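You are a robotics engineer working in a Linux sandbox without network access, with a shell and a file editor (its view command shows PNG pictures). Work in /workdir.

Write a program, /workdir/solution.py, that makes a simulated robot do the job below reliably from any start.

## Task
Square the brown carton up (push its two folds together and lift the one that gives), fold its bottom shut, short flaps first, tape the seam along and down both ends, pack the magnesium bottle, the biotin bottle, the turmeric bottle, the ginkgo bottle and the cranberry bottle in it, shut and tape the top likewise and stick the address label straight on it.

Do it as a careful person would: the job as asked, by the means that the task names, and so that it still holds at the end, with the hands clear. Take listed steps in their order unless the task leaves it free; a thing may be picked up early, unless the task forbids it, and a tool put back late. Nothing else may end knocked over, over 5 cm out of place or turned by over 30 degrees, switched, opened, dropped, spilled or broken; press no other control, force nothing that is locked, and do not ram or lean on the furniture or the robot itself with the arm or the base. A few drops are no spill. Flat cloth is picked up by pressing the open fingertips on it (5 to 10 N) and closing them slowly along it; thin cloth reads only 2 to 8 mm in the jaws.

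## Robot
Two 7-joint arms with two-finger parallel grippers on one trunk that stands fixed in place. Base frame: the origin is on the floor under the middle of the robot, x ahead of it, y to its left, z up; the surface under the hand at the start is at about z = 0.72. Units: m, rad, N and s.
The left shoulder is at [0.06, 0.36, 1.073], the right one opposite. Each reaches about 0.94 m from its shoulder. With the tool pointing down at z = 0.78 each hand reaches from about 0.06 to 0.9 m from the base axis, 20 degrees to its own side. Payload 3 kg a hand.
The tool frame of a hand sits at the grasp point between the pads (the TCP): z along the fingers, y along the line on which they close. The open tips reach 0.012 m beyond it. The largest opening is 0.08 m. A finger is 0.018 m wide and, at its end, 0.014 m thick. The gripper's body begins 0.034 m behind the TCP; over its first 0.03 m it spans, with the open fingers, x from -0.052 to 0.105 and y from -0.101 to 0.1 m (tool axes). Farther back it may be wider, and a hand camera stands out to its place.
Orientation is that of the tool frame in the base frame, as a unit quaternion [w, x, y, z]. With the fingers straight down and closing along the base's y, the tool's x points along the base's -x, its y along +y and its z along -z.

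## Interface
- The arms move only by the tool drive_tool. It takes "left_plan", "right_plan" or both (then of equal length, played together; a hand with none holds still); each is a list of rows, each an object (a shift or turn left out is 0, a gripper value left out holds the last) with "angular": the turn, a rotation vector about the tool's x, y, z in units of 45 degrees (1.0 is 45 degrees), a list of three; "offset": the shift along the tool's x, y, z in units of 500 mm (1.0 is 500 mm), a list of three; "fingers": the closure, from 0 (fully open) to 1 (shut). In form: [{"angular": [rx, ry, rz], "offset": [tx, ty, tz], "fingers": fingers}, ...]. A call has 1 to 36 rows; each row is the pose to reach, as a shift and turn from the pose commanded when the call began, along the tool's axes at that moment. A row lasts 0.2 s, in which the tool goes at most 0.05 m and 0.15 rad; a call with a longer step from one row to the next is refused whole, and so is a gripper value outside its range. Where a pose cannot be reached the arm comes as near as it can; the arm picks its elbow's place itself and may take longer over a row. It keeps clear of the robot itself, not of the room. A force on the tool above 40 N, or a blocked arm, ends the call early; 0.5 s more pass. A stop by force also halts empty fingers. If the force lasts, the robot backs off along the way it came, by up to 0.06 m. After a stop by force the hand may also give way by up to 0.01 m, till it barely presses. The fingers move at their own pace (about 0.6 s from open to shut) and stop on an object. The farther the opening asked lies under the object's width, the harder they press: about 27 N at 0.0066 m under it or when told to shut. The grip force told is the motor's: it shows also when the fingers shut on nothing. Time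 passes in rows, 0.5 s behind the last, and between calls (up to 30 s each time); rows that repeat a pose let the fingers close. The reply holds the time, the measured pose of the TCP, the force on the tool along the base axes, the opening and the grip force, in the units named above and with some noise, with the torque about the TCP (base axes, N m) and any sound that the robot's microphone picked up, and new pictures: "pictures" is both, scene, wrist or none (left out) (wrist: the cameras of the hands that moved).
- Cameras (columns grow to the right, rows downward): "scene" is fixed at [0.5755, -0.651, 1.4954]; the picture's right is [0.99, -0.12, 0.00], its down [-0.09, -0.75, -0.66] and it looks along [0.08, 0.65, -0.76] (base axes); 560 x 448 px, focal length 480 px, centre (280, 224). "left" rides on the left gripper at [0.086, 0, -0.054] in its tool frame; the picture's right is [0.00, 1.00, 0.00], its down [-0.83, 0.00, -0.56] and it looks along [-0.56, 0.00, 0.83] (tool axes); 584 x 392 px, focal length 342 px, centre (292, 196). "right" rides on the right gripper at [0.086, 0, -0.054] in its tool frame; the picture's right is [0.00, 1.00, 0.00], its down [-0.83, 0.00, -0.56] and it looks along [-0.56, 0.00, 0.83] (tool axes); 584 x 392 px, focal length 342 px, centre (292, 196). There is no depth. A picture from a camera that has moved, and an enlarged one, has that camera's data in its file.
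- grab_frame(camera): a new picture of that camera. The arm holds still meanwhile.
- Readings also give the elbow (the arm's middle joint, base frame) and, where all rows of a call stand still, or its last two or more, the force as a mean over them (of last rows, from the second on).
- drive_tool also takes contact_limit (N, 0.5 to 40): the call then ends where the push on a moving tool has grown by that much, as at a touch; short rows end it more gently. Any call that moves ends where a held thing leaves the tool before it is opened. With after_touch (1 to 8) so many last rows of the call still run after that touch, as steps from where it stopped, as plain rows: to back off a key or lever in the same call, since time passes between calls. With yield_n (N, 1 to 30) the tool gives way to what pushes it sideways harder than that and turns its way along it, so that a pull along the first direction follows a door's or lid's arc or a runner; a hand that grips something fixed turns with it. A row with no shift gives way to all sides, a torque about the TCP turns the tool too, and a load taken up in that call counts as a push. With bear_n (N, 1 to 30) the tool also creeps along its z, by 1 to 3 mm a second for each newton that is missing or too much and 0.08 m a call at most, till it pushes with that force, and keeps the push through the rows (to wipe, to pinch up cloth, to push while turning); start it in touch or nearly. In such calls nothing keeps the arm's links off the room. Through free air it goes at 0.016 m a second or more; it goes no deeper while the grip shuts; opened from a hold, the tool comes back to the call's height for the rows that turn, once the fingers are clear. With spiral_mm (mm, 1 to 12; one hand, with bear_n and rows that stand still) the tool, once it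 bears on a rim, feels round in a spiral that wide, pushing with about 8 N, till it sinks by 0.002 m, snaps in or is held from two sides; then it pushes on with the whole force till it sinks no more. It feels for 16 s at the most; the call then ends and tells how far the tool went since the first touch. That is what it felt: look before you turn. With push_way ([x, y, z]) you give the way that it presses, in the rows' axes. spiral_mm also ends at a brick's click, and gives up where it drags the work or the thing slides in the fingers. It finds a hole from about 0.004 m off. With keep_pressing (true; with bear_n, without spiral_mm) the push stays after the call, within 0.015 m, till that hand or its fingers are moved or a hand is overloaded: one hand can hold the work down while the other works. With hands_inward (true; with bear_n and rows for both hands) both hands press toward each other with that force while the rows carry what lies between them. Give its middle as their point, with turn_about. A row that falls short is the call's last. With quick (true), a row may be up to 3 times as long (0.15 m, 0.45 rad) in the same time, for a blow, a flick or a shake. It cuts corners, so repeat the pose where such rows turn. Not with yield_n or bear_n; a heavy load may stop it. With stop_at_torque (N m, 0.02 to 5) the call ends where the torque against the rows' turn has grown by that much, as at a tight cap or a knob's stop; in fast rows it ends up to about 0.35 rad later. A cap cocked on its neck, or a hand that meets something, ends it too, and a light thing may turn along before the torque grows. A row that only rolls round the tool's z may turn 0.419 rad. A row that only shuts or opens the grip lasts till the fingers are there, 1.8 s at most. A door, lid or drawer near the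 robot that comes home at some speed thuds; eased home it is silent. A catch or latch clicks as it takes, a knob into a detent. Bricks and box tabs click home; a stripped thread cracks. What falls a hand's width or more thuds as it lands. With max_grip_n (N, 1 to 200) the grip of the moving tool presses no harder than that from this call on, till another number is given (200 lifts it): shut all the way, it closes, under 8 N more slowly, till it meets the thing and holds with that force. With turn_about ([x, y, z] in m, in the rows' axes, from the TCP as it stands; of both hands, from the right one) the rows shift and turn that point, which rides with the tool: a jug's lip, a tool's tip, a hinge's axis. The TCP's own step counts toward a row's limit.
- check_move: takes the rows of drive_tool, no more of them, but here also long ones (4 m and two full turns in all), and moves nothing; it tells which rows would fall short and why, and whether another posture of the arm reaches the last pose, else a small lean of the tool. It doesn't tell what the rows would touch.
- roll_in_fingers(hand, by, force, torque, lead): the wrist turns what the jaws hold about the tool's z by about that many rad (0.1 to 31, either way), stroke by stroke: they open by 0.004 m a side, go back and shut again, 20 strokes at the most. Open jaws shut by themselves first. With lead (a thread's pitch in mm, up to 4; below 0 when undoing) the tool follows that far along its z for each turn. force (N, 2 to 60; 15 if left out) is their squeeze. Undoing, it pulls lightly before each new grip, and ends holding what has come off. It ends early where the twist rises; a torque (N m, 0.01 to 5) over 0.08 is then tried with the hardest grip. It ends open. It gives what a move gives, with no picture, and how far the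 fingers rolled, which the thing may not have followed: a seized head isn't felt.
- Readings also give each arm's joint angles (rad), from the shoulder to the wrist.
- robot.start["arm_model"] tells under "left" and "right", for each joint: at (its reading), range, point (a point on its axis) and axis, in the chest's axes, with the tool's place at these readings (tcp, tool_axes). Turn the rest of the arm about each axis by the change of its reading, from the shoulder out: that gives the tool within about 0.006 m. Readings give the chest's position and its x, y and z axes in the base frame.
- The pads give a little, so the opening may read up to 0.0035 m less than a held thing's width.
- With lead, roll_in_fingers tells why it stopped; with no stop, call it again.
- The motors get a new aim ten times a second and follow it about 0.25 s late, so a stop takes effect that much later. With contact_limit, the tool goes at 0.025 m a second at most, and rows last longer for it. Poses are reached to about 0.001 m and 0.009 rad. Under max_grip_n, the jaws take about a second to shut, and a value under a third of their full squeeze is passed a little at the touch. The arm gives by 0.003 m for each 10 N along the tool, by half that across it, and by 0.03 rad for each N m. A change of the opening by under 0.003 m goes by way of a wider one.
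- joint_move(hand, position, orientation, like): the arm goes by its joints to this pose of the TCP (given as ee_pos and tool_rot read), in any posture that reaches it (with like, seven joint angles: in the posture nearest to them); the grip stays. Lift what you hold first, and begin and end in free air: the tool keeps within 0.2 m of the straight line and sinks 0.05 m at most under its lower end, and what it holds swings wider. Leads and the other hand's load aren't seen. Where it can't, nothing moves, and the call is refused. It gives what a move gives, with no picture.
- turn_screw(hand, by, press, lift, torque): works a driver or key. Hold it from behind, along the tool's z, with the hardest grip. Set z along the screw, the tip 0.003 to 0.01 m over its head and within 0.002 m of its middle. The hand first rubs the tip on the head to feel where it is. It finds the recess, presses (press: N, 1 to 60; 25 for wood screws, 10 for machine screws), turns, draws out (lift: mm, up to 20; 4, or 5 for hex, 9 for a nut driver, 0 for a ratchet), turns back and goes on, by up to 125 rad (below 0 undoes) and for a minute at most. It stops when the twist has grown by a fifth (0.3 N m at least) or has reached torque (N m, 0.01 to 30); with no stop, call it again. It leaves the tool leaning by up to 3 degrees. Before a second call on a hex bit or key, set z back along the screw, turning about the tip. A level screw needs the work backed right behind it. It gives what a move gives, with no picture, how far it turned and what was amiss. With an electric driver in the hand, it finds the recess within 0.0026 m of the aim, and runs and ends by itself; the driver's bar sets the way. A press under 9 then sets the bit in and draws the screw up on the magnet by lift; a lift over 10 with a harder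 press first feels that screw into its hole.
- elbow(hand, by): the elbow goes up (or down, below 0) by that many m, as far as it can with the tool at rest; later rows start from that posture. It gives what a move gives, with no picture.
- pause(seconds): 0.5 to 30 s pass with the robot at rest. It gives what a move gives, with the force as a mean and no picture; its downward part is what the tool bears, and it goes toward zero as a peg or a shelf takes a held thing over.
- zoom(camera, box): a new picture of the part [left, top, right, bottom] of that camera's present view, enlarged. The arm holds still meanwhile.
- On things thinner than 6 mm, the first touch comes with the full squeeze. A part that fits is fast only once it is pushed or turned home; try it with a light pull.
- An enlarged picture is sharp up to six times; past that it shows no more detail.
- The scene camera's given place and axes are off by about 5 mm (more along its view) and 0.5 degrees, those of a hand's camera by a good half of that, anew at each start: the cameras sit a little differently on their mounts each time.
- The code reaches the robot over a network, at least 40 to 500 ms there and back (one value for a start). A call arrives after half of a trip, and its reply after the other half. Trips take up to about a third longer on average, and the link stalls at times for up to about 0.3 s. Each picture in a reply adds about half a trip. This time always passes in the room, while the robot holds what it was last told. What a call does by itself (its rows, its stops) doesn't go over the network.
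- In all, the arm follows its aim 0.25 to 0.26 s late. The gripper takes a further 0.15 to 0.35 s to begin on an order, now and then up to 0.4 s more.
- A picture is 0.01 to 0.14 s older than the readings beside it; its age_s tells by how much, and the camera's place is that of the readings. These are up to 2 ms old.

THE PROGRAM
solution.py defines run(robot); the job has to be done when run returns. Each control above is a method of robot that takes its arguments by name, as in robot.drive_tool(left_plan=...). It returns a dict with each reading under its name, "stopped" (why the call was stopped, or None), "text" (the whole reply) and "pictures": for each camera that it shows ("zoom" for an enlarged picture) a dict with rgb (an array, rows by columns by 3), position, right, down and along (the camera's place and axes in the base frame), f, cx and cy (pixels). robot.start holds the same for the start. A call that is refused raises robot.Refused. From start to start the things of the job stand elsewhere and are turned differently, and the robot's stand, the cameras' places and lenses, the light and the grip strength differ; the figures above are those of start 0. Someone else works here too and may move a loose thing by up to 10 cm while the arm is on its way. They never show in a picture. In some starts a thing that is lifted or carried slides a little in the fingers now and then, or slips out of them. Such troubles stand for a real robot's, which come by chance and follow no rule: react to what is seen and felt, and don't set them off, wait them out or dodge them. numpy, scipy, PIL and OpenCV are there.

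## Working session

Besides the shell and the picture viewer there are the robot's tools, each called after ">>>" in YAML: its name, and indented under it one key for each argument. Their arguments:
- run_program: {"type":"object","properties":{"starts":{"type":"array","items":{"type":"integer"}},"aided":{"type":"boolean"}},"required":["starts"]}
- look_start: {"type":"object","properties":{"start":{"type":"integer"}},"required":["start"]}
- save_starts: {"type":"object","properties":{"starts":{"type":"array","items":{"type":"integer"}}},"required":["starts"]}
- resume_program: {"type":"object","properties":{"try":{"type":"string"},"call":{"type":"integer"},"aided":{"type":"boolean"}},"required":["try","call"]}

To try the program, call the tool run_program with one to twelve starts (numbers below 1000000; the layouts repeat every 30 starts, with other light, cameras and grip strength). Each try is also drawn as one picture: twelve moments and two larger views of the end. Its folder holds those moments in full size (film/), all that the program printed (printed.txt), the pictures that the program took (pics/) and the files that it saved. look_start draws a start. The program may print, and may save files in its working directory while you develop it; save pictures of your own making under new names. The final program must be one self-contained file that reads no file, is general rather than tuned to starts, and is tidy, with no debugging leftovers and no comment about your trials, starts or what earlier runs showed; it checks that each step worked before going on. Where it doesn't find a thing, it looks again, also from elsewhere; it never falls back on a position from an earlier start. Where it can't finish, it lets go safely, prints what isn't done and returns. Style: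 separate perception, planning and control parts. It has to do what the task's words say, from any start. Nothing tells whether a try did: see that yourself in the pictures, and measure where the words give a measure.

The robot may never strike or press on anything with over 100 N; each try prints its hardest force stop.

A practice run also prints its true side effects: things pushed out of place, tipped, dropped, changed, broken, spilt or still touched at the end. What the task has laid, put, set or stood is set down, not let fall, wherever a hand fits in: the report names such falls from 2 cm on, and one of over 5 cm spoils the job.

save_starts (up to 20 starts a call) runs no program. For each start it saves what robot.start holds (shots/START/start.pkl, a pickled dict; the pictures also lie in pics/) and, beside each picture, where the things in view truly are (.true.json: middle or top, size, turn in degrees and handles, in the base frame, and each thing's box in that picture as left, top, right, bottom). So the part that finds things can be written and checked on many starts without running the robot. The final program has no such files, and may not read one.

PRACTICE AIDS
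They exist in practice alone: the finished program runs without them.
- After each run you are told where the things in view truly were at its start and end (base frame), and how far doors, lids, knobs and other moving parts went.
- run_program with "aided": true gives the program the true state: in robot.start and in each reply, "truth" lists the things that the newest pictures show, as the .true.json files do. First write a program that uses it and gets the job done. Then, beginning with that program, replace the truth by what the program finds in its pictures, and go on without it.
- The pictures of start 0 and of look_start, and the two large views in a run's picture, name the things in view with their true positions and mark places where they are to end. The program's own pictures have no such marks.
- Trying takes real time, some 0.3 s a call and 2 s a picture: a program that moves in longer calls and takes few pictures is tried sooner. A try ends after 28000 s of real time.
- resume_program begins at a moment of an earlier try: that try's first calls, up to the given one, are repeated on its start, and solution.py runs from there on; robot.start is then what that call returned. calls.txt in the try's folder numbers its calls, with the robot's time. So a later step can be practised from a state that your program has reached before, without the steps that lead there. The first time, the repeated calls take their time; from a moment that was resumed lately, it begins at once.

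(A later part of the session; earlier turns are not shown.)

```bash
cd /workdir; cat dev/src/20_planning.py
```

```text
# ======================================================================================== planning
# These functions only compute poses of the hands. Most work in a frame of the carton.

HIGH, CARRY_HEIGHT, CARTON_FLOOR = 1.12, 0.95, TABLE + 0.0075
SHOULDER = {hand: vec(0.06, 0.36 * SIDE[hand]) for hand in HANDS}
SHOULDER_HEIGHT, STRETCH = 1.073, 0.795
CAMERA_IN_TOOL = Pose(vec(0.086, 0, -0.054), axes(vec(-0.56, 0, 0.83), Y))
ROLLER_IN_TOOL, ROLLER_RADIUS = vec(-0.1725, -0.031, 0.003), 0.012

# Arm postures, as joint angles, for the kinds of work.
POSTURES = {
    "down": {"left": (0.3, 0.4, 0.2, 1.8, 0.0, 1.0, 0.5), "right": (0.0, 0.5, 0.0, 1.7, 0.0, 1.0, 0.0)},
    "from the side": {"left": (0.08, 0.46, 0.17, 1.82, 1.38, 1.12, 0.94), "right": (-0.65, 0.51, 0.53, 1.82, 0.99, 1.34, 0.93)},
    "against the sides": {"left": (0.04, 0.66, 0.41, 1.99, 1.78, 0.97, 0.0), "right": (-0.67, 0.64, 0.63, 2.17, 1.27, 1.1, 0.07)},
    "across": {"left": (0.46, 0.77, 0.43, 1.27, -0.32, 1.17, -0.66), "right": (-0.3, 0.7, 0.3, 1.6, 0.2, 1.0, -1.5)},
    "level pinch": {"left": (1.13, 1.08, 0.05, 1.74, -1.98, 1.49, 1.27)},
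    "upright pinch": {"left": (0.86, 0.77, 0.08, 1.86, -2.18, 1.31, -0.45)},
    "forward": {"left": (0.04, 0.8, 0.24, 1.6, -2.0, 0.4, 0.4)},
    "looking back": {"left": (0.5, 0.1, 0.3, 1.9, -0.2, 1.0, 0.5), "right": (-0.1, 0.6, 0.5, 1.4, -0.5, 1.0, -2.6)},
}


def wrist_turn(hand, R):
    """How far the last joint turns a hand that points down into this orientation; the two arms are mirror images."""
    return wrap(SIDE[hand] * np.degrees(np.arctan2(-R[0, 1], R[1, 1])) + 70) - 70


def half_turn(hand, start, end):
    """The hand's orientation halfway through its turn about the vertical, going round the way that the wrist can."""
    return turn(Z, SIDE[hand] * (wrist_turn(hand, end) - wrist_turn(hand, start)) / 2) @ start


def joints_for(hand, posture, R):
    """The joint angles of a posture; pointing down, the last joint follows the hand's turn, short of its nearer stop."""
    *arm, wrist = POSTURES[posture][hand]
    return [*arm, float(min(wrist + np.radians(wrist_turn(hand, R)), 0.5)) if posture == "down" else wrist]


def wrist_from_shoulder(hand, pose):
    return pose.point(-0.21 * Z) - vec(*SHOULDER[hand], SHOULDER_HEIGHT)


def within_stretch(hand, pose):
    """The pose, drawn level toward the shoulder if the arm would have to be nearly straight for it."""
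    wrist = wrist_from_shoulder(hand, pose)
    beyond = np.hypot(*wrist[:2]) - np.sqrt((STRETCH - 0.015) ** 2 - wrist[2] ** 2)
    return pose.moved(-max(beyond, 0) * unit(wrist * (X + Y)))


def pointing(heading, dip):
    """Fingers level at this heading, then dipped; the hand's camera is on top, and ahead once they point down."""
    return turn(Z, heading) @ turn(Y, dip) @ axes(X, Z)


def from_side(hand, dip):
    return pointing(-90 * SIDE[hand], dip)


def tip_at(point, R, gap=None, edge=0.0):
    """The pose that puts the fingers' end at a point: its edge on the camera's side (1) or the other one (-1)."""
    return Pose(point - R @ vec(0.009 * edge, 0, 0.012), R, gap)


def looking(eye, target):
    """The pose in which the hand's camera is at eye and looks at the target, with the fingers beyond it."""
    along = unit(target - eye)
    return (Pose(eye, axes(along, np.cross(Z, along))) @ CAMERA_IN_TOOL.inverse()).opened(0.08)


def carton_viewpoints(carton, wide):
    middle = carton_frame(carton).p
    back, out = (0.18, 0.33) if wide else (0.22, 0.22)
    height = (1.19 if carton["stance"] == UPSIDE_DOWN else 1.15) + 0.04 * wide
    return {hand: looking(vec(middle[0] - back, middle[1] + out * SIDE[hand], height), middle) for hand in HANDS}


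def side_viewpoint(hand, carton):
    middle = carton_frame(carton).p
    return looking(vec(0.44, middle[1] + 0.38 * SIDE[hand], 1.16), middle)


def seam_viewpoints(carton):
    """From where the right camera sees the seam with its far end, and the left one with its near end."""
    rim = rim_frame(carton)
    return {"right": rim @ Pose(vec(0.17, -0.025, 0.12), pointing(0, 72), 0.08),
            "left": looking(rim.point(vec(-0.27, 0.1, 0.24)), rim.point(vec(-0.03, 0, -0.02)))}


def viewpoints(place):
    """Two poses from which a hand's camera looks at a place."""
    target = vec(place["x"], place["y"], place.get("floor", TABLE))
    return [looking(vec(min(target[0] - 0.22, 0.64), target[1] + aside, 1.1), target) for aside in (0.1, -0.1)]


def within(frame, path):
    return [frame @ pose for pose in path]


def half_turned(carton):
    """The same standing carton, described from its other end."""
    flaps = dict(zip(FLAPS, (carton[name] for name in FLAPS[2:] + FLAPS[:2])))
    return {**carton, **flaps, "yaw": wrap(carton["yaw"] + 180)}


def astray(thing, goal, reach, angle):
    return np.hypot(thing["x"] - goal["x"], thing["y"] - goal["y"]) > reach or abs(wrap(thing["yaw"] - goal["yaw"])) > angle


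def carry_frames(carton, goal, lift=0.0, count=12):
    """Frames of the carton on its way to the goal frame, its lowest corner so far above the table."""
    start = carton_frame(carton)
    corners, spin = start.local(np.vstack(carton_shape(carton))), rotation_between(start.R, goal.R)
    frames = []
    for k in np.linspace(0, 1, count + 1):
        frame = Pose(start.p + k * (goal.p - start.p), start.R @ Rotation.from_rotvec(k * spin).as_matrix())
        frames.append(frame.moved((TABLE + lift - frame.point(corners)[:, 2].min()) * Z))
    return frames + [goal]


def flap_pinch(carton, goal):
    """In the carton's frame: the left hand pinching the more upright long flap, to slide the carton to the goal."""
    name = "left" if abs(carton["left"]) < abs(carton["right"]) + 10 else "right"
    out, z = on_flap(carton[name], 0.059, SIDE_WALL, 0)
    midway = carton["yaw"] + wrap(goal["yaw"] - carton["yaw"]) / 2
    heading = min((0, 180), key=lambda turned: abs(wrap(turned + midway - 80)))
    return Pose(vec(0, SIDE[name] * out, WALL / 2 + z), pointing(heading, 90), 0.03)


# ------------------------------------------------------------------------------- room on the table

def flat_spot(table_edge, bottles):
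    """Where the flat carton is squared up: its bottom flaps out over the table's edge, clear of the bottles."""
    x = table_edge + 0.083
    nearest = min([place["y"] for place in bottles.values() if place["x"] < x + 0.17], default=1.0)
    return {"x": x, "y": min(-0.1, nearest - 0.215), "yaw": 0.0}


def standing_spot(table_edge, bottles, stance, folded):
    """Where the squared carton stands: across for folding its bottom in, lengthwise for all that follows."""
    nearest = min([place["y"] for place in bottles.values() if place["x"] < table_edge + 0.24], default=1.0)
    y = min(-0.122, nearest - 0.19)
    if stance == UPRIGHT:
        return {"x": table_edge + 0.083, "y": y, "yaw": 0.0}
    return {"x": table_edge + 0.112, "y": y, "yaw": 0.0} if folded else {"x": table_edge + 0.134, "y": y, "yaw": -90.0}


def bottle_floors(table_edge, label, carton):
    """Where a bottle may rest within the left arm's stretch: on the table, clear of feeder and carton, or on a spread flap."""
    table = (MAP[..., 0] > table_edge) & (np.linalg.norm(MAP[..., :2] - SHOULDER["left"], axis=2) < 0.94)
    if label:
        x, y, _ = np.moveaxis(place_of(label).local(MAP), 2, 0)
        table &= (x < -0.045) | (np.abs(y) > 0.065)
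    if carton["stance"] != UPRIGHT:
        return {TABLE: table}
    x, y, _ = np.moveaxis(place_of(carton).local(MAP), 2, 0)
    return {TABLE: table & ((np.abs(x) > 0.115) | (y > 0.085)),
            lid_frame(carton).p[2]: (np.abs(x) < 0.11) & (y > 0.07) & (y < 0.16)}


def out_of_reach(place):
    """Whether a bottle is too far off to be packed from there."""
    return np.linalg.norm(vec(place["x"], place["y"]) - SHOULDER["left"]) > 0.81


def in_the_way(place):
    """Whether a bottle is where the carton will be handled, or out of reach."""
    return place["y"] < 0.06 or out_of_reach(place)


def bottle_spot(others, bare, table_edge, near):
    """A place on the bare table, to the left of the carton, that is well away from the other bottles."""
    x, y = MAP[..., 0], MAP[..., 1]
    apart = np.min([np.hypot(x - place["x"], y - place["y"]) for place in others] + [np.full(x.shape, 0.08)], axis=0)
    fitting = (x > table_edge + 0.045) & (x < 0.78) & (y > 0.11) & (y < 0.28)
    off = np.hypot(x - np.clip(near["x"], table_edge + 0.12, 0.75), y - np.clip(near["y"], 0.14, 0.24))
    place, _ = best_place((fitting * (0.1 + apart + 0.05 * bare - 0.2 * off))[None])
    return standing_at(place["x"], place["y"])


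def gun_spot(gun, carton, goal):
    """The nearest place at which the tape gun is clear of the flat carton's way and of the fingers at its fold."""
    outline = np.vstack([ring(GUN_ROLL_RADIUS, GUN_ROLL, 24), patch((-0.155, 0), (0.0, 0.0))]) @ np.eye(2, 3)
    frames = [place_of({name: carton[name] + k * (goal[name] - carton[name]) for name in goal}) for k in (0.4, 0.6, 0.8, 1)]

    def clear(place):
        for frame in frames:
            x, y, _ = frame.local(place_of(place).point(outline)).T
            if np.any((np.abs(x) < 0.14) & (y > -0.265) | (np.abs(x) < 0.04) & (y > -0.3)):
                return False
        return True

    shifts = sorted(patch((0, 0.08), (-0.08, 0), 0.005), key=np.linalg.norm)
    places = [{**gun, "x": gun["x"] + dx, "y": gun["y"] + dy} for dx, dy in shifts]
    return next((place for place in places if clear(place)), places[-1])


# ------------------------------------------------------------------------------------ squaring up
# In the place of the lying carton: the middle of the wall on the table, z from the table's top.

def left_fold_pose(y, z, lean):
    return tip_at(vec(0, y, z), pointing(-90, 90 - lean), 0.0, 1)


def right_fold_pose(y, z, lean):
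    return tip_at(vec(0, y, z), pointing(90, 90 - lean), 0.0, 1)


def folds_at(corner, left_fold, force):
    """The fingertips at both folds with the carton opened so far, squeezing with about this force."""
    lean = np.interp(corner, (20, 50), (7, 28))
    height = max(0.0037, 0.018 * sin(lean) + 0.0015)
    left = left_fold - 0.5 * (height - 0.0037) * cos(corner) / sin(corner) - 0.0006 * force
    right = left_fold - LENGTH - WIDTH * cos(corner) + 0.0006 * force
    return left_fold_pose(left, height, lean), right_fold_pose(right, 0.0075 + WIDTH * sin(corner), 10)


def overbend_pose(corner):
    """The right fingertip on the rising wall."""
    radius, sag = np.interp(corner, (90, 110), (WIDTH, 0.135)), np.interp(corner, (90, 110), (0.015, 0))
    return right_fold_pose(-LENGTH / 2 - radius * cos(corner) - CARD * sin(corner),
                           CARD + radius * sin(corner) - CARD * cos(corner) - sag, 0)


LYING_PINCH = Pose(vec(-0.112, -0.034, 0.002), axes(X, Y))


# --------------------------------------------------------------------------------------- the flaps
# In the rim's frame.

def on_flap(angle, radius, wall, proud=CARD):
    """How far out from the middle and how high a point of a flap's outer face is."""
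    return wall - radius * sin(angle) + proud * cos(angle), radius * cos(angle) + proud * sin(angle)


def pinch_fold(hand, deep):
    """Fold a short flap down with one finger and, holding it, draw the far long flap over it with the other.

    The carton stands across, and the frame's x points to that long flap. The light carton stays where it is because
    the long flap is squeezed toward the finger that presses. A deep fold needs the flap to lean inward already.
    Gives the ways in, down, shut and out.
    """
    side = SIDE[hand]
    inset = 0.092 if deep else 0.056

    def pose(out, z, roll=30, gap=0.08):
        R = turn(Y, -roll) @ from_side(hand, 14)
        return tip_at(vec(SIDE_WALL - inset, side * out, z), R, gap, -1).moved((gap / 2 + 0.014) * vec(cos(roll), 0, sin(roll)))

    arc = [on_flap(angle, 0.033, END_WALL) for angle in np.linspace(0, 90, 10)]
    out, low = END_WALL - 0.033, -0.0095
    if deep:
        stages = [(30, 0.076), (30, 0.072), (30, 0.068), (30, 0.064), (30, 0.06), (29, 0.056), (28, 0.052), (26, 0.048),
                  (24, 0.044)] + [(roll, 0.04) for roll in range(21, -1, -3)]
    else:
        stages = [(30, gap) for gap in np.arange(0.076, 0.015, -0.004)]
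    shut = [pose(out, low, *stage) for stage in stages + stages[-2:2:-1]]
    return ([pose(arc[0][0] + back, arc[0][1] - SHORT_DROP) for back in (0.05, 0.015)],
            [pose(y, z - SHORT_DROP) for y, z in arc] + [pose(out, low)], shut,
            [pose(out, 0.008, gap=0.064), pose(END_WALL + 0.04, 0.008, gap=0.064)])


def long_flap_push(hand, angle):
    """Both fingertips of a hand against a standing long flap."""
    out, z = on_flap(angle, 0.048, SIDE_WALL)
    return tip_at(vec(0, SIDE[hand] * (out + 0.018 * max(0, sin(30 - angle))), z), from_side(hand, 30), 0.07, -1)


def long_flap_spread(hand, angle):
    """The shut fingers inside a long flap that is bent outward so far."""
    side = SIDE[hand]
    R = pointing(90 * side, 90 + np.interp(angle, (40, 70), (15, 0)))
    return tip_at(vec(0, side * (WIDTH / 2 + 0.058 * sin(angle)), 0.058 * cos(angle)), R, 0.0, np.clip((90 - angle) / 17, -1, 1))


def long_flap_lift(hand, angle, x, gap):
    """The fingertips under a long flap that lies spread, and behind it as it is brought up and over."""
    R = from_side(hand, np.interp(angle, (-90, 0, 60), (20, 25, 35)))
    normal = vec(0, SIDE[hand] * cos(angle), sin(angle))
    out, z = on_flap(angle, 0.055, SIDE_WALL, CARD + 0.009 * abs(R[:, 0] @ normal))
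    return tip_at(vec(x, SIDE[hand] * out, z), R, gap)


def short_flap_push(hand, end, angle, gap, radius):
    """The hand's finger behind the short flap at the far (1) or near (-1) end."""
    out, z = on_flap(angle, np.interp(angle, (30, 90), (0.06, radius)), END_WALL)
    return tip_at(vec(end * out + max(gap / 2, 0.014), SIDE[hand] * 0.04, z - SHORT_DROP), from_side(hand, 40), gap, -1)


def seam_hold(x, y, z):
    """The left hand astride the seam, a finger on each long flap."""
    return tip_at(vec(x, y, z), pointing(180, 110), 0.08, 1)


def seam_sweep(angle):
    """The left hand bringing the left long flap down with its left finger, to end astride the seam."""
    out, z = on_flap(angle, np.interp(angle, (0, 90), (0.055, 0.037)), SIDE_WALL)
    return seam_hold(-0.05, out - 0.04, z)


def side_hold(z):
    """The left hand on the left long flap, out of the tape's way."""
    return tip_at(vec(0, 0.058, z), from_side("left", 25), 0.08, -1)


def side_squeeze(hand, clearance):
    """In the frame of the carton upside down: fingertips on a long wall, placed for tipping it over."""
    point = vec(-0.06, SIDE[hand] * (WIDTH / 2 + CARD + clearance), 0.029)
    return tip_at(point, turn(Y, -40) @ from_side(hand, 12), 0.04, 1)


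# ------------------------------------------------------------------------------------------ taping
# In the frame of the lid's middle, seen in its plane of x and z.

def gun_pose(x, z, slant, yaw=0.0):
    """The roller at this point, the gun hanging straight down or slanted with its handle toward the robot."""
    R = turn(Z, yaw) @ turn(Y, -slant) @ np.column_stack([Z, X, Y])
    return Pose(vec(x, 0, z) - R @ ROLLER_IN_TOOL, R)


def way_to_hang(lid, station):
    """In the base frame: the gun is turned and tipped on its way to the station, its roller always low over the table."""
    return [Pose(vec(0.72, lid.p[1] - 0.28, TABLE + 0.085), pointing(90, 90)),
            Pose(vec(station.p[0], lid.p[1] - 0.2, TABLE + 0.2), pointing(90, 40)), station]


class TapePoint(NamedTuple):
    """The roller's middle, the direction (from x toward z) in which the carton bears it, the gun's slant, the force."""
    x: float
    z: float
    bearing: float
    slant: float
    force: float

    @property
    def normal(self):
        return vec(cos(self.bearing), 0, sin(self.bearing))

    @property
    def give(self):
        """How far the arm yields there for each newton."""
        lever = np.linalg.norm(np.cross(gun_pose(0, 0, self.slant).p, self.normal))
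        return 0.00025 + 0.022 * lever ** 2


def tape_path():
    """Up the far wall; round onto the seam; along the seam, clear of the ledge at its end, and down the near wall."""
    end, r, k, clear = LENGTH / 2 + CARD, ROLLER_RADIUS, 0.004, 0.006

    def corner(x, radius, bearings, slant, force):
        return [TapePoint(x + radius * cos(b), -k + radius * sin(b), b, slant, force) for b in bearings]

    up = [TapePoint(end + r, z, 0, 0, 5.5) for z in (-0.048, -0.048, -0.04, -0.03, -0.02, -0.011)]
    onto = (corner(end - k, r + k, (2, 20, 40, 60, 80), 0, 5.5)
            + [TapePoint(x, r, 90, 0, 7) for x in (0.098, 0.09, 0.075, 0.06, 0.045)])
    along = ([TapePoint(x, r, 90, np.interp(-x, (-0.045, 0.09), (0, 70)), 7) for x in np.linspace(0.045, -0.1, 9)]
             + corner(k - end, r + k + clear, (110, 135, 160), 74, 0) + [TapePoint(-end - r - clear, -0.01, 180, 76, 0)]
             + [TapePoint(-end - r, z, 180, 76, 6) for z in (-0.01, -0.015, -0.022, -0.03, -0.04, -0.05)])
    return up, onto, along


# ------------------------------------------------------------------------------- bottles and label

# Places in the carton, in the order in which they are tried; five are enough unless a bottle has fallen in.
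CORNERS = [(-0.05, -0.028), (-0.05, 0.029), (0.05, -0.029), (0.05, 0.029)]
PLACES_INSIDE = [(0.0, 0.0), *CORNERS, *((x, y) for x in (0.015, 0.05, -0.015, -0.05) for y in (0.0, 0.032, -0.032))]


def packing_hand(x):
    """The hand's turn and lean for a place so far along the carton, to keep clear of the standing short flaps."""
    return (-45, DOWN) if x == 0 else (0 if x > 0 else -180, turn(Y, -8) @ DOWN)


def packing_pose(bottle, carton, x, y):
    yaw, held = packing_hand(x)
    return (rim_frame(carton) @ Pose(vec(x, y, 0), turn(Z, yaw) @ held)).at_height(CARTON_FLOOR + bottle.height - 0.001)


def inside_viewpoints(carton):
    rim = rim_frame(carton)
    return [looking(rim.point(vec(-0.07, aside, 0.27)), rim.point(-0.04 * Z)) for aside in (-0.045, 0.035)]


def cap_grip(bottle, place, R):
    return Pose(vec(place["x"], place["y"], place["floor"] + bottle.height - 0.001), R)


def reaching(place):
    """How the left hand is turned to take a bottle from above; for a far one it points outward, camera up."""
    dx, dy = vec(place["x"], place["y"]) - SHOULDER["left"]
    distance = np.hypot(dx, dy)
    if distance < 0.78:
        return DOWN
    return pointing(np.degrees(np.arctan2(dy, dx)), np.interp(distance, (0.78, 0.83, 0.87, 0.9, 0.94), (80, 68, 57, 46, 30)))


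def packing_turn(place, yaw):
    """How much of its turn for the place in the carton the hand can make before it takes the bottle."""
    distance = np.linalg.norm(vec(place["x"], place["y"]) - SHOULDER["left"])
    return yaw if distance < 0.74 else max(yaw, -45)


RAISED_HEADING, RAISED_DIP = -105, 20

# The gripper's body, camera, wrist and half open fingers, each by two opposite corners in the tool's frame.
GRIPPER = np.array([((-0.034, -0.102, -0.11), (0.034, 0.102, -0.034)), ((0.0, -0.04, -0.1), (0.105, 0.04, -0.034)),
                    ((-0.052, -0.052, -0.3), (0.052, 0.052, -0.034)), ((-0.009, -0.042, -0.034), (0.009, 0.042, 0.012))])


def cloud(shape):
    """Points scattered through the solids of a shape."""
    random = np.random.default_rng(0)
    return np.vstack([random.dirichlet(np.full(len(solid), 1.2 / len(solid)), 300) @ solid for solid in shape])


def room(hand, pose, points):
    """How far the gripper keeps from these points, from the table and from the end of its arm's reach."""
    local = pose.local(points)[:, None]
    lowest = min(pose.point(block(*part.T))[:, 2].min() for part in GRIPPER)
    slack = STRETCH - np.linalg.norm(wrist_from_shoulder(hand, pose))
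    return min(np.maximum(GRIPPER[:, 0] - local, local - GRIPPER[:, 1]).max(2).min(), lowest - TABLE + 0.004, slack)


def roomiest(poses, firm, yielding):
    """The left hand's pose that keeps best clear of things, and of the firm ones at any rate; the first of equals."""
    def merit(pose):
        least = [min(room("left", pose, points), 0.008) for points in (firm, yielding)]
        return least[0] + 0.05 * least[1] if least[0] > -0.002 else -1.0

    best = max(poses, key=merit)
    return best if merit(best) > -1 else None


def lying_grips(bottle, place, by_cap):
    """Grips on a lying bottle, the plainest first. One on its cap has the camera on that side, to end on top."""
    leans = [(0, 90 + RAISED_DIP)] if by_cap else [(heading, dip) for dip in (90, 75, 105, 60, 45) for heading in (180, 0)]
    along = bottle.height / 2 - 0.007 if by_cap else -0.008
    middle = place_of(place, place["floor"] + bottle.width / 2)
    return [middle @ Pose(vec(along, 0, 0.001 + 0.0003 * abs(roll)), turn(X, roll) @ pointing(*lean))
            for roll in (0, 10, -10, 20, -20) for lean in leans]


def raised_grips(bottle):
    """Where the hand may end when it has stood a bottle up, holding its cap from the side."""
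    return [Pose(vec(x, y, TABLE + bottle.height - 0.007), pointing(RAISED_HEADING, RAISED_DIP))
            for y in (0.16, 0.13, 0.2) for x in (0.68, 0.65, 0.72, 0.62)]


def raising_way(grip, end, height, wrist_roll):
    """Carry the lying bottle at this height, turn it the way that the wrist's last joint allows, and tip it upright."""
    heading = np.degrees(np.arctan2(grip.R[0, 1], -grip.R[1, 1]))
    swing = wrap(RAISED_HEADING - heading)
    swing += 360 * (swing < 0 and wrist_roll < 0)
    over = Pose(vec(end.p[0], end.p[1], height), pointing(heading, 90 + RAISED_DIP))
    turning = [over._replace(R=turn(Z, k * swing) @ over.R) for k in np.linspace(0, 1, 5)]
    tipping = [Pose(end.p, pointing(RAISED_HEADING, dip)).at_height(max(height, end.p[2] + 0.012))
               for dip in (90 + RAISED_DIP - 20, RAISED_DIP)]
    return [grip.moved(0.01 * Z), grip.moved(0.3 * (end.p - grip.p)).at_height(height), *turning, *tipping]


def end_for_end(bottle, place):
    """The lying bottle with its band in the same place, and its cap at the other end."""
    x, y, _ = place_of(place).point(-0.18 * bottle.height * X)
    return {**place, "x": x, "y": y, "yaw": wrap(place["yaw"] + 180)}


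def label_hand(dip):
    """Fingers pointing ahead and dipped, one above the other."""
    return axes(vec(cos(dip), 0, -sin(dip)), Y)


def label_pinch(label):
    """The pads close on the label's free end, in a plane through the line where it leaves the feeder."""
    R = label_hand(32)
    bend = vec(0.038 - LABEL_LENGTH / 2, 0, 0)
    return place_of(label, label["z"]) @ Pose(bend - 0.034 * R[:, 2], R, 0.05)


def label_lay(slope, dip):
    """In the lid's frame: the label's far end rests on the lid and the label rises from there to the fingers."""
    R = label_hand(dip)
    return Pose(vec(0.05 - 0.075 * cos(slope), -0.03, 0.075 * sin(slope)) - 0.034 * R[:, 2], R)



LABEL_LAY = ((52, 32), (45, 34), (35, 37), (25, 40), (15, 44), (7, 48), (1, 48))
LABEL_PIN = tip_at(vec(0.035, -0.03, 0), pointing(0, 112), 0.0, 1)
```

```bash
cd /workdir; cat dev/src/30_control.py; sed -n 1,330p dev/src/40_job.py
```

```text
# ========================================================================================= control


class Trouble(Exception):
    """A move did not go as planned; the step may be tried again."""


class GiveUp(Exception):
    """The job cannot be finished."""


class Arms:
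    """Drives the two arms along poses given in the base frame."""

    def __init__(self, robot):
        self.robot = robot
        self.reply = robot.start
        self.aim = {hand: self.pose(hand) for hand in HANDS}
        self.sounds = []

    def pose(self, hand):
        w, x, y, z = self.reply[hand + "_tool_rot"]
        return Pose(np.array(self.reply[hand + "_ee_pos"], float), Rotation.from_quat([x, y, z, w]).as_matrix())

    def gap(self, hand):
        return self.reply[hand + "_finger_gap"]

    def force(self, hand):
        return np.array(self.reply.get(hand + "_mean force", self.reply[hand + "_wrist_force"]), float)

    def move(self, step=0.04, swing=0.12, **arguments):
        """Lead one hand or both through their waypoints, in rows of at most step m and swing rad.

        Tells whether a touch that was asked for (contact_limit) ended the move.
        """
        ways = {hand: arguments.pop(hand) for hand in HANDS if hand in arguments}
        ways = {hand: [way] if isinstance(way, Pose) else list(way) for hand, way in ways.items()}
        rows = {hand: [] for hand in ways}
        here = dict(self.aim)
        for goals in zip(*ways.values()):
            legs = {hand: (here[hand], goal, rotation_between(here[hand].R, goal.R)) for hand, goal in zip(ways, goals)}
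            count = max(max(np.linalg.norm(goal.p - start.p) / step, np.linalg.norm(spin) / swing)
                        for start, goal, spin in legs.values())
            count = max(1, int(np.ceil(count - 1e-6)))
            for hand, (start, goal, spin) in legs.items():
                rows[hand] += [Pose(start.p + k * (goal.p - start.p),
                                    start.R @ Rotation.from_rotvec(k * spin).as_matrix(), goal.gap)
                               for k in np.arange(1, count + 1) / count]
                here[hand] = goal
        total = len(next(iter(rows.values())))
        return any(self._drive({hand: row[i:i + 36] for hand, row in rows.items()}, arguments)
                   for i in range(0, total, 36))

    def _drive(self, rows, options):
        plans = {hand + "_plan": [self._row(hand, pose) for pose in poses] for hand, poses in rows.items()}
        self.reply = self.robot.drive_tool(**plans, **options)
        self.sounds += [line for line in self.reply["text"].splitlines() if line.startswith("heard")]
        stopped = self.reply["stopped"]
        short = [hand for hand in rows if hand + " hand out of reach" in self.reply["text"]]
        for hand, poses in rows.items():
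            led_astray = stopped or hand in short or "bear_n" in options
            self.aim[hand] = self.pose(hand) if led_astray else poses[-1].opened(None)
        if stopped:
            if "contact_limit" in options and "as much as was asked" in stopped:
                return True
            raise Trouble(stopped)
        for hand in short:
            if np.linalg.norm(self.aim[hand].p - rows[hand][-1].p) > 0.015:
                raise Trouble(f"the {hand} hand does not reach its goal")
        return False

    def _row(self, hand, pose):
        start = self.aim[hand]
        row = {"offset": (start.local(pose.p) / 0.5).tolist(),
               "angular": (rotation_between(start.R, pose.R) / (np.pi / 4)).tolist()}
        if pose.gap is not None:
            row["fingers"] = float(np.clip(1 - pose.gap / 0.08, 0, 1))
        return row

    def shift(self, hand, shift, **options):
        return self.move(**{hand: self.aim[hand].moved(shift)}, **options)

    def grip(self, hand, gap):
        self.move(**{hand: self.aim[hand].opened(gap)}, max_grip_n=200)
        return self.gap(hand)

    def press(self, hand, force, rows=5):
        """Bear straight down with this force and keep doing so while the other hand works."""
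        here = self.aim[hand]
        self.move(**{hand: [here] * rows}, bear_n=force, push_way=(-Z @ here.R).tolist(), keep_pressing=True)

    def heard(self, sound):
        """Whether there was such a sound since this was last asked."""
        sounds, self.sounds = self.sounds, []
        return any(sound in line for line in sounds)

    def lean_on(self, hand, way, force):
        """Set a hand down gently at the end of its way, and keep bearing down there."""
        self.move(**{hand: way[:-1] + [way[-1].moved(0.018 * Z)]})
        self.move(**{hand: way[-1].moved(-0.002 * Z)}, step=0.005, contact_limit=6)
        self.press(hand, force, 8)

    def weigh(self, hand, seconds=0.6):
        self.reply = self.robot.pause(seconds=seconds)
        return self.force(hand)

    def settle(self, **goals):
        """Go to these poses and take out what the arms miss them by; gives what had to be added to each."""
        self.move(**goals, step=0.005)
        for _ in range(2):
            self.move(**{hand: self.aim[hand].moved(0.7 * (goal.p - self.pose(hand).p)) for hand, goal in goals.items()})
        return {hand: self.aim[hand].p - goal.p for hand, goal in goals.items()}

    def rise(self, height, *hands):
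        """Lift those of the hands that are lower than this."""
        low = {hand: within_stretch(hand, self.aim[hand].at_height(height)) for hand in hands if self.aim[hand].p[2] < height - 0.005}
        if low:
            self.move(**low)

    def repose(self, hand, pose, posture):
        """Go to a pose in free air by the joints, ending near the named posture."""
        x, y, z, w = Rotation.from_matrix(pose.R).as_quat().tolist()
        try:
            self.reply = self.robot.joint_move(hand=hand, position=pose.p.tolist(), orientation=[w, x, y, z],
                                               like=joints_for(hand, posture, pose.R))
        except self.robot.Refused as refusal:
            raise Trouble(str(refusal)) from refusal
        self.aim[hand] = self.pose(hand)

    def picture(self, hand):
        return self.robot.grab_frame(camera=hand)["pictures"][hand]


class Roller:
    """Leads the roller of the tape gun, which the right hand holds, over the carton by feel."""

    def __init__(self, arms, lid, shift):
        self.arms, self.lid, self.shift = arms, lid, shift
        self.weight = None

    def pose(self, x, z, slant, yaw=0.0):
        return self.lid @ gun_pose(x, z, slant, yaw) @ self.shift.inverse()

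    def place(self, hand_pose):
        return self.lid.local((hand_pose @ self.shift).point(ROLLER_IN_TOOL))

    def meet_wall(self, point):
        """Touch the far wall at this point; gives the trim, by which the hand has to be led off its plan."""
        arms = self.arms
        self.weight = arms.weigh("right", 1.0)
        miss = self.place(arms.pose("right")) - self.place(arms.aim["right"])
        if not arms.move(right=self.pose(point.x - 0.018, point.z, 0), step=0.003, contact_limit=2):
            raise Trouble("the tape gun did not meet the carton")
        return vec(self.place(arms.pose("right"))[0] - point.x, 0, 0) - miss

    def follow(self, path, trim):
        """Roll along the path, mending the trim by the force with which the carton bears the roller."""
        first_trim = trim
        for point in path:
            on_a_face = point.force > 0 and point.bearing % 90 == 0
            for _ in range(7):
                sunk = trim - point.give * point.force * point.normal
                self.arms.move(right=self.pose(point.x, point.z, point.slant).moved(self.lid.R @ sunk), step=0.008, swing=0.06)
                excess = (self.arms.force("right") - self.weight) @ self.lid.R @ point.normal - point.force
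                too_light = on_a_face and point.force + excess < 4.7
                may_sink = point.force > 0 and (first_trim - trim) @ point.normal < 0.022
                trim = trim + point.normal * np.clip((1.2 if too_light else 0.5) * point.give * excess, -0.002 * may_sink, 0.002)
                if not (too_light and may_sink):
                    break
            if on_a_face and point.force + excess < 1.5:
                raise Trouble("the roller has lost the carton")
        return trim

    def tear_off(self, point):
        """Draw the gun off the near wall till the tape snaps on its blade, swinging the wrist away from the shoulder."""
        self.arms.move(right=self.pose(point.x - 0.038, point.z, 65, 4), step=0.01)
        self.arms.move(right=self.pose(point.x - 0.068, 0, 60, 16), step=0.01)
        self.arms.move(right=self.pose(point.x - 0.068, 0.1, 45, 22))


# ========================================================================================= the job


class Job:
    """Looks at the carton, does the step that its state calls for, and looks again to see what came of it."""
    TRIES = 6

    def __init__(self, robot):
        self.arms = Arms(robot)
        self.cameras = {hand: Camera(hand) for hand in HANDS}
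        self.carton = None
        self.expected = []
        self.table_edge = self.bare_table = None
        self.bottles = {}
        self.gun = self.gun_home = self.gun_seat = self.label = None
        self.in_hand = dict.fromkeys(HANDS)
        self.taken_at = None
        self.sealed = set()
        self.lost = {}
        self.packed, self.places_inside = {}, list(PLACES_INSIDE)
        self.label_drawn = self.labelled = False
        self.tries = Counter()

    def run(self):
        self.survey()
        self.work()

    def work(self):
        while True:
            try:
                self.look()
                step = self.next_step()
                if step is None:
                    return
                self.tries[step.__name__, self.carton["stance"]] += 1
                if self.tries[step.__name__, self.carton["stance"]] > self.TRIES:
                    raise GiveUp(f"the step '{step.__name__.replace('_', ' ')}' does not succeed")
                step()
            except Trouble as trouble:
                print("Trying again:", trouble)
                self.tries["trouble"] += 1
                if self.tries["trouble"] > 12:
                    raise GiveUp(str(trouble)) from trouble
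                self.back_off()

    def next_step(self):
        carton = self.carton
        less, more = sorted((carton["left"], carton["right"]))
        if self.lost:
            return self.fetch_gun if "gun" in self.lost else self.find_slipped_bottle
        if carton["stance"] == LYING:
            if any(in_the_way(place) for place in self.bottles.values()):
                return self.make_room
            opened = carton["corner"] > 12
            if astray(carton, self.spot(), 0.009 + 0.025 * opened, 3 + 2 * opened) or carton["x"] > self.table_edge + 0.094:
                return self.draw_near
            return self.square_up if opened else self.push_folds
        if carton["stance"] == UPSIDE_DOWN:
            if "bottom" in self.sealed and less > 56:
                return self.tip_over
            if less > 30:
                return self.seal
            if astray(carton, self.spot(), 0.025, 8):
                return self.slide
            return self.fold_bottom_in if more < 38 else self.fold_bottom_shut
        if carton["stance"] == ON_END:
            return self.stand_upright
        if self.labelled:
            return None
        if "top" in self.sealed and less > 56:
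            return self.stick_label
        if len(self.packed) < len(BOTTLES):
            if more > -70:
                return self.slide if not self.packed and more > -20 and astray(carton, self.spot(), 0.012, 5) else self.spread_flaps
            return self.pack
        if min(carton["far"], carton["near"]) > 55:
            return self.seal if less > 30 else self.shut_top
        return self.shut_top if more < -60 else self.spread_flaps

    def spot(self):
        """Where the carton belongs for the work that is due."""
        carton = self.carton
        if carton["stance"] == LYING:
            return flat_spot(self.table_edge, self.bottles)
        return standing_spot(self.table_edge, self.bottles, carton["stance"], max(carton["left"], carton["right"]) >= 38)

    # ------------------------------------------------------------------------------------- looking

    def view(self, hand):
        hands = {name: self.arms.pose(name).opened(self.arms.gap(name)) for name in HANDS}
        return View(self.arms.picture(hand), self.cameras[hand], hands)

    def view_from(self, hand, pose):
        self.come(hand, pose, "down")
        return self.view(hand)

    def views_from(self, **poses):
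        self.arms.move(**poses)
        return [self.view(hand) for hand in poses]

    def views_of(self, hand, place):
        return [self.view_from(hand, pose) for pose in viewpoints(place)]

    def search(self, find, hand, near):
        """Look for a thing where it is thought to be, then all over the table; a find from afar is checked from nearby."""
        for target in [near] * bool(near) + [{"x": 0.75, "y": y * SIDE[hand]} for y in (0.15, 0.36, -0.05)]:
            found = find(self.views_of(hand, target))
            if found and np.hypot(found["x"] - target["x"], found["y"] - target["y"]) > 0.06:
                found = find(self.views_of(hand, found))
            if found:
                return found
        return None

    def seek(self, name, find, hand, near):
        found = self.search(find, hand, near)
        if found is None:
            raise GiveUp(f"the {name} is nowhere to be seen")
        return found

    def survey(self):
        front = self.views_from(left=Pose(vec(0.52, 0.1, 1.08), DOWN, 0.08), right=Pose(vec(0.5, -0.24, 1.08), DOWN, 0.08))
        above = self.views_from(left=Pose(vec(0.7, 0.1, 1.07), pointing(90, 90)), right=Pose(vec(0.7, -0.4, 1.07), pointing(-90, 90)))
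        carton = find_flat_carton(front) or find_flat_carton(above)
        if carton is None:
            raise GiveUp("the flat carton is nowhere to be seen")
        self.carton = calibrate(self.cameras, carton, front + above)
        left = front[:1] + self.views_from(left=Pose(vec(0.7, 0.32, 1.05), pointing(90, 90)))
        self.table_edge = find_table_edge(above + left[1:])
        self.bare_table = bare_table(left)
        self.label = find_label(left, LABEL_ON_FEEDER, FEEDER_YAWS)
        self.gun = self.gun_home = find_gun([front[1], above[1]]) or self.seek("tape gun", find_gun, "right", None)
        for bottle in BOTTLES:
            self.bottles[bottle.name] = self.find_bottle(left, bottle) or self.seek_bottle(bottle, None)

    def seek_bottle(self, bottle, near):
        return self.seek(bottle.name + " bottle", lambda views: self.find_bottle(views, bottle), "left", near)

    def find_bottle(self, views, bottle, near=None):
        return find_bottle(views, bottle, bottle_floors(self.table_edge, self.label, self.carton), near)

    def look(self):
        """Find the carton anew with both cameras, from a second pair of places if the first leaves doubt."""
        guesses = self.expected + [self.carton]
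        self.part_hands()
        for wide in (False, True):
            poses = carton_viewpoints(guesses[0], wide)
            for hand, pose in poses.items():
                self.come(hand, pose, "down")
            if self.recognise([self.view(hand) for hand in HANDS], guesses):
                self.expected = []
                return
        raise Trouble("the carton cannot be made out")

    def recognise(self, views, guesses):
        carton, support = track_carton(views, guesses)
        if support > 0.6:
            standing = carton["stance"] in (UPSIDE_DOWN, UPRIGHT)
            self.carton = half_turned(carton) if standing and abs(wrap(carton["yaw"] + 45)) > 90 else carton
        return support > 0.6

    def glance(self, *hands):
        """Bring the carton's state up to date from where these hands are; tells how far it has moved."""
        before = self.carton
        if not self.recognise([self.view(hand) for hand in hands], self.expected + [before]):
            raise Trouble("the carton cannot be made out")
        self.expected = []
        return np.hypot(self.carton["x"] - before["x"], self.carton["y"] - before["y"])

    def expect(self, **changes):
        self.expected.insert(0, {**self.carton, **changes})

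    # -------------------------------------------------------------------------------------- moving

    def come(self, hand, pose, posture):
        """Bring a hand through the free air to a pose, by its joints if it has to turn far."""
        arms = self.arms
        if np.linalg.norm(rotation_between(arms.aim[hand].R, pose.R)) > 0.9:
            arms.rise(HIGH - 0.04, hand)
            arms.repose(hand, within_stretch(hand, pose.at_height(max(pose.p[2], HIGH - 0.04))), posture)
        arms.move(**{hand: [within_stretch(hand, pose.at_height(max(pose.p[2], arms.aim[hand].p[2]))), pose]})

    def stand_by(self, hand):
        """Take a hand out of the other's way, to where its camera sees the carton."""
        self.come(hand, side_viewpoint(hand, self.carton), "down")

    def part_hands(self):
        """Lift the hands, and take each to its own side of the carton."""
        self.arms.rise(HIGH - 0.04, *HANDS)
        lacking = {hand: 0.13 - SIDE[hand] * (pose.p[1] - carton_frame(self.carton).p[1]) for hand, pose in self.arms.aim.items()}
        aside = {hand: self.arms.aim[hand].moved(SIDE[hand] * way * Y) for hand, way in lacking.items() if way > 0.02}
        if aside:
            self.arms.move(**aside)

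    def back_off(self):
        """Put down what is held, which may itself go wrong once, and take the hands up and away."""
        for action in (self.unload, self.unload, self.withdraw):
            for hand in HANDS[::-1]:
                try:
                    action(hand)
                except Trouble as trouble:
                    print("While backing off:", trouble)

    def unload(self, hand):
        """Put what the hand holds back where it came from, or note where the hand has lost it."""
        arms, held = self.arms, self.in_hand[hand]
        if held and arms.gap(hand) < 0.012:
            self.lost[held], self.in_hand[hand] = dict(zip("xy", arms.aim[hand].p)), None
            arms.grip(hand, 0.03)
        elif held == "gun":
            arms.move(right=[arms.aim[hand].moved(0.02 * Z), arms.aim[hand].at_height(1.17)])
            self.put_gun(self.gun)
        elif held:
            self.put_bottle(self.taken_at)

    def withdraw(self, hand):
        arms = self.arms
        here = arms.aim[hand]
        if here.p[2] < HIGH - 0.06:
            if 0.001 < arms.gap(hand) < 0.02:
                arms.grip(hand, 0.03)
            arms.move(**{hand: here.moved(-0.06 * here.R[:, 2])}, step=0.02)
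            arms.rise(HIGH - 0.04, hand)

    def pinch(self, pose, posture, approach=0.05):
        """Close the left fingers on a flap."""
        self.come("left", pose.moved(-approach * pose.R[:, 2]), posture)
        self.arms.move(left=pose, step=0.02)
        if not 0.001 < self.arms.grip("left", 0.0) < 0.006:
            raise Trouble("the fingers did not catch the flap")

    def let_go_of_flap(self):
        if self.arms.gap("left") < 0.001:
            raise Trouble("the flap has slipped from the fingers")
        self.arms.grip("left", 0.03)
        self.arms.shift("left", 0.07 * Z)

    def carry_by_flap(self, *stations):
        """Bring the pinched carton into one stance and place after the other, and let go of it."""
        grip = carton_frame(self.carton).inverse() @ self.arms.aim["left"]
        for start, goal in zip((self.carton, *stations), stations):
            self.expected.insert(0, goal)
            frames = carry_frames(start, carton_frame(goal), 0.003 * (start["stance"] == goal["stance"]))
            self.arms.move(left=[frame @ grip for frame in frames], step=0.02)
        self.let_go_of_flap()

    # ---------------------------------------------------------------------------------- squaring up

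    def make_room(self):
        self.stand_by("right")
        for _ in range(3):
            for bottle in BOTTLES:
                if in_the_way(self.bottles[bottle.name]):
                    self.move_bottle_aside(bottle)

    def draw_near(self):
        """Drag the lying carton to the table's edge under two fingertips."""
        arms, goal = self.arms, self.spot()
        aside = gun_spot(self.gun, self.carton, goal)
        if astray(self.gun, aside, 0.002, 1):
            self.stand_by("left")
            self.take_gun()
            self.put_gun(aside)
            return
        corner = self.carton["corner"]
        touch = tip_at(vec(0, -WIDTH * cos(corner) * (0.5 if corner < 12 else 1), 2 * CARD + WIDTH * sin(corner)), DOWN, 0.08)
        start = place_of(self.carton) @ touch
        self.stand_by("left")
        self.come("right", start.moved(0.03 * Z), "down")
        arms.move(right=start.moved(0.002 * Z), step=0.01)
        arms.move(right=[arms.aim["right"]] * 5, bear_n=6)
        self.expect(**goal)
        arms.move(right=(place_of(goal) @ touch).at_height(arms.aim["right"].p[2]), step=0.01, swing=0.05, bear_n=6)
        arms.shift("right", 0.05 * Z)

    def push_folds(self):
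        """Push the two folds together, lift the one that gives, and open the carton till it stays partly open."""
        arms, place = self.arms, place_of(self.carton)
        left, right = LENGTH / 2, -LENGTH / 2 - WIDTH
        starts = {"left": place @ left_fold_pose(left + 0.005, 0.0037, 7), "right": place @ right_fold_pose(right - 0.005, 0.009, 10)}
        for hand, pose in starts.items():
            self.come(hand, pose.at_height(0.95), "down")
        arms.move(**{hand: pose.moved(0.02 * Z) for hand, pose in starts.items()})
        trim = arms.settle(**starts)
        across = place.R[:, 1]

        def squeeze(inward, lift=0.0):
            arms.move(left=starts["left"].moved(trim["left"] - inward * across),
                      right=starts["right"].moved(trim["right"] + inward * across + lift * Z))
            return (arms.force("left") - arms.force("right")) @ across / 2, (arms.pose("left").p - arms.pose("right").p) @ across

        for inward in np.arange(0.004, 0.015, 0.0012):
            force, span = squeeze(inward)
            if force > 7:
                break
        else:
            raise Trouble("the fingers did not meet the folds")
        for more, lift in ((0.0015, 0.01), (0.003, 0.02), (0.005, 0.02), (0.007, 0.02), (0.009, 0.022)):
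            if span - squeeze(inward + more, lift)[1] > 0.0027:
                break
        if span - (arms.pose("left").p - arms.pose("right").p) @ across < 0.0015:
            raise Trouble("the fold did not rise")
        fold = place.local(arms.pose("left").point(vec(0.009, 0, 0.012)))[1]
        path = [folds_at(corner, fold - 0.0004 * (corner - 15), np.interp(corner, (20, 30, 50), (8, 5.5, 3.5)))
                for corner in range(20, 51, 5)]
        self.expect(corner=19.0, y=self.carton["y"] - 0.014)
        arms.move(**{hand: [(place @ poses[i]).moved(trim[hand]) for poses in path] for i, hand in enumerate(HANDS)},
                  step=0.005, swing=0.03)
        lowered = place @ right_fold_pose(fold - 0.014 - LENGTH - WIDTH * cos(18), CARD + WIDTH * sin(18), 10)
        arms.move(right=lowered, step=0.008)
        arms.move(left=arms.aim["left"].moved(0.005 * across + 0.15 * Z), right=lowered.moved(-0.015 * across))

    def square_up(self):
        """Holding the carton by a flap, bend it past square till it springs back to square; then stand it up."""
        arms, place = self.arms, place_of(self.carton)
        self.stand_by("right")
        self.pinch((place @ LYING_PINCH).opened(0.03), "level pinch", 0.042)
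        for _ in range(3):
            corner = self.carton["corner"]
            if corner > 82:
                break
            start = place @ overbend_pose(corner - 1)
            self.come("right", start.moved(-0.02 * place.R[:, 1]), "down")
            self.expect(corner=86.0)
            arms.move(right=[place @ overbend_pose(angle) for angle in np.linspace(corner, 132, 16)], step=0.02)
            for angle in np.arange(133.5, 143, 1.5):
                arms.move(right=place @ overbend_pose(angle))
                if np.linalg.norm(arms.force("right")) > 5:
                    break
            arms.move(right=[place @ overbend_pose(back) for back in np.linspace(angle, 70, 8)], step=0.02)
            arms.shift("right", -0.03 * place.R[:, 1] + 0.15 * Z)
```

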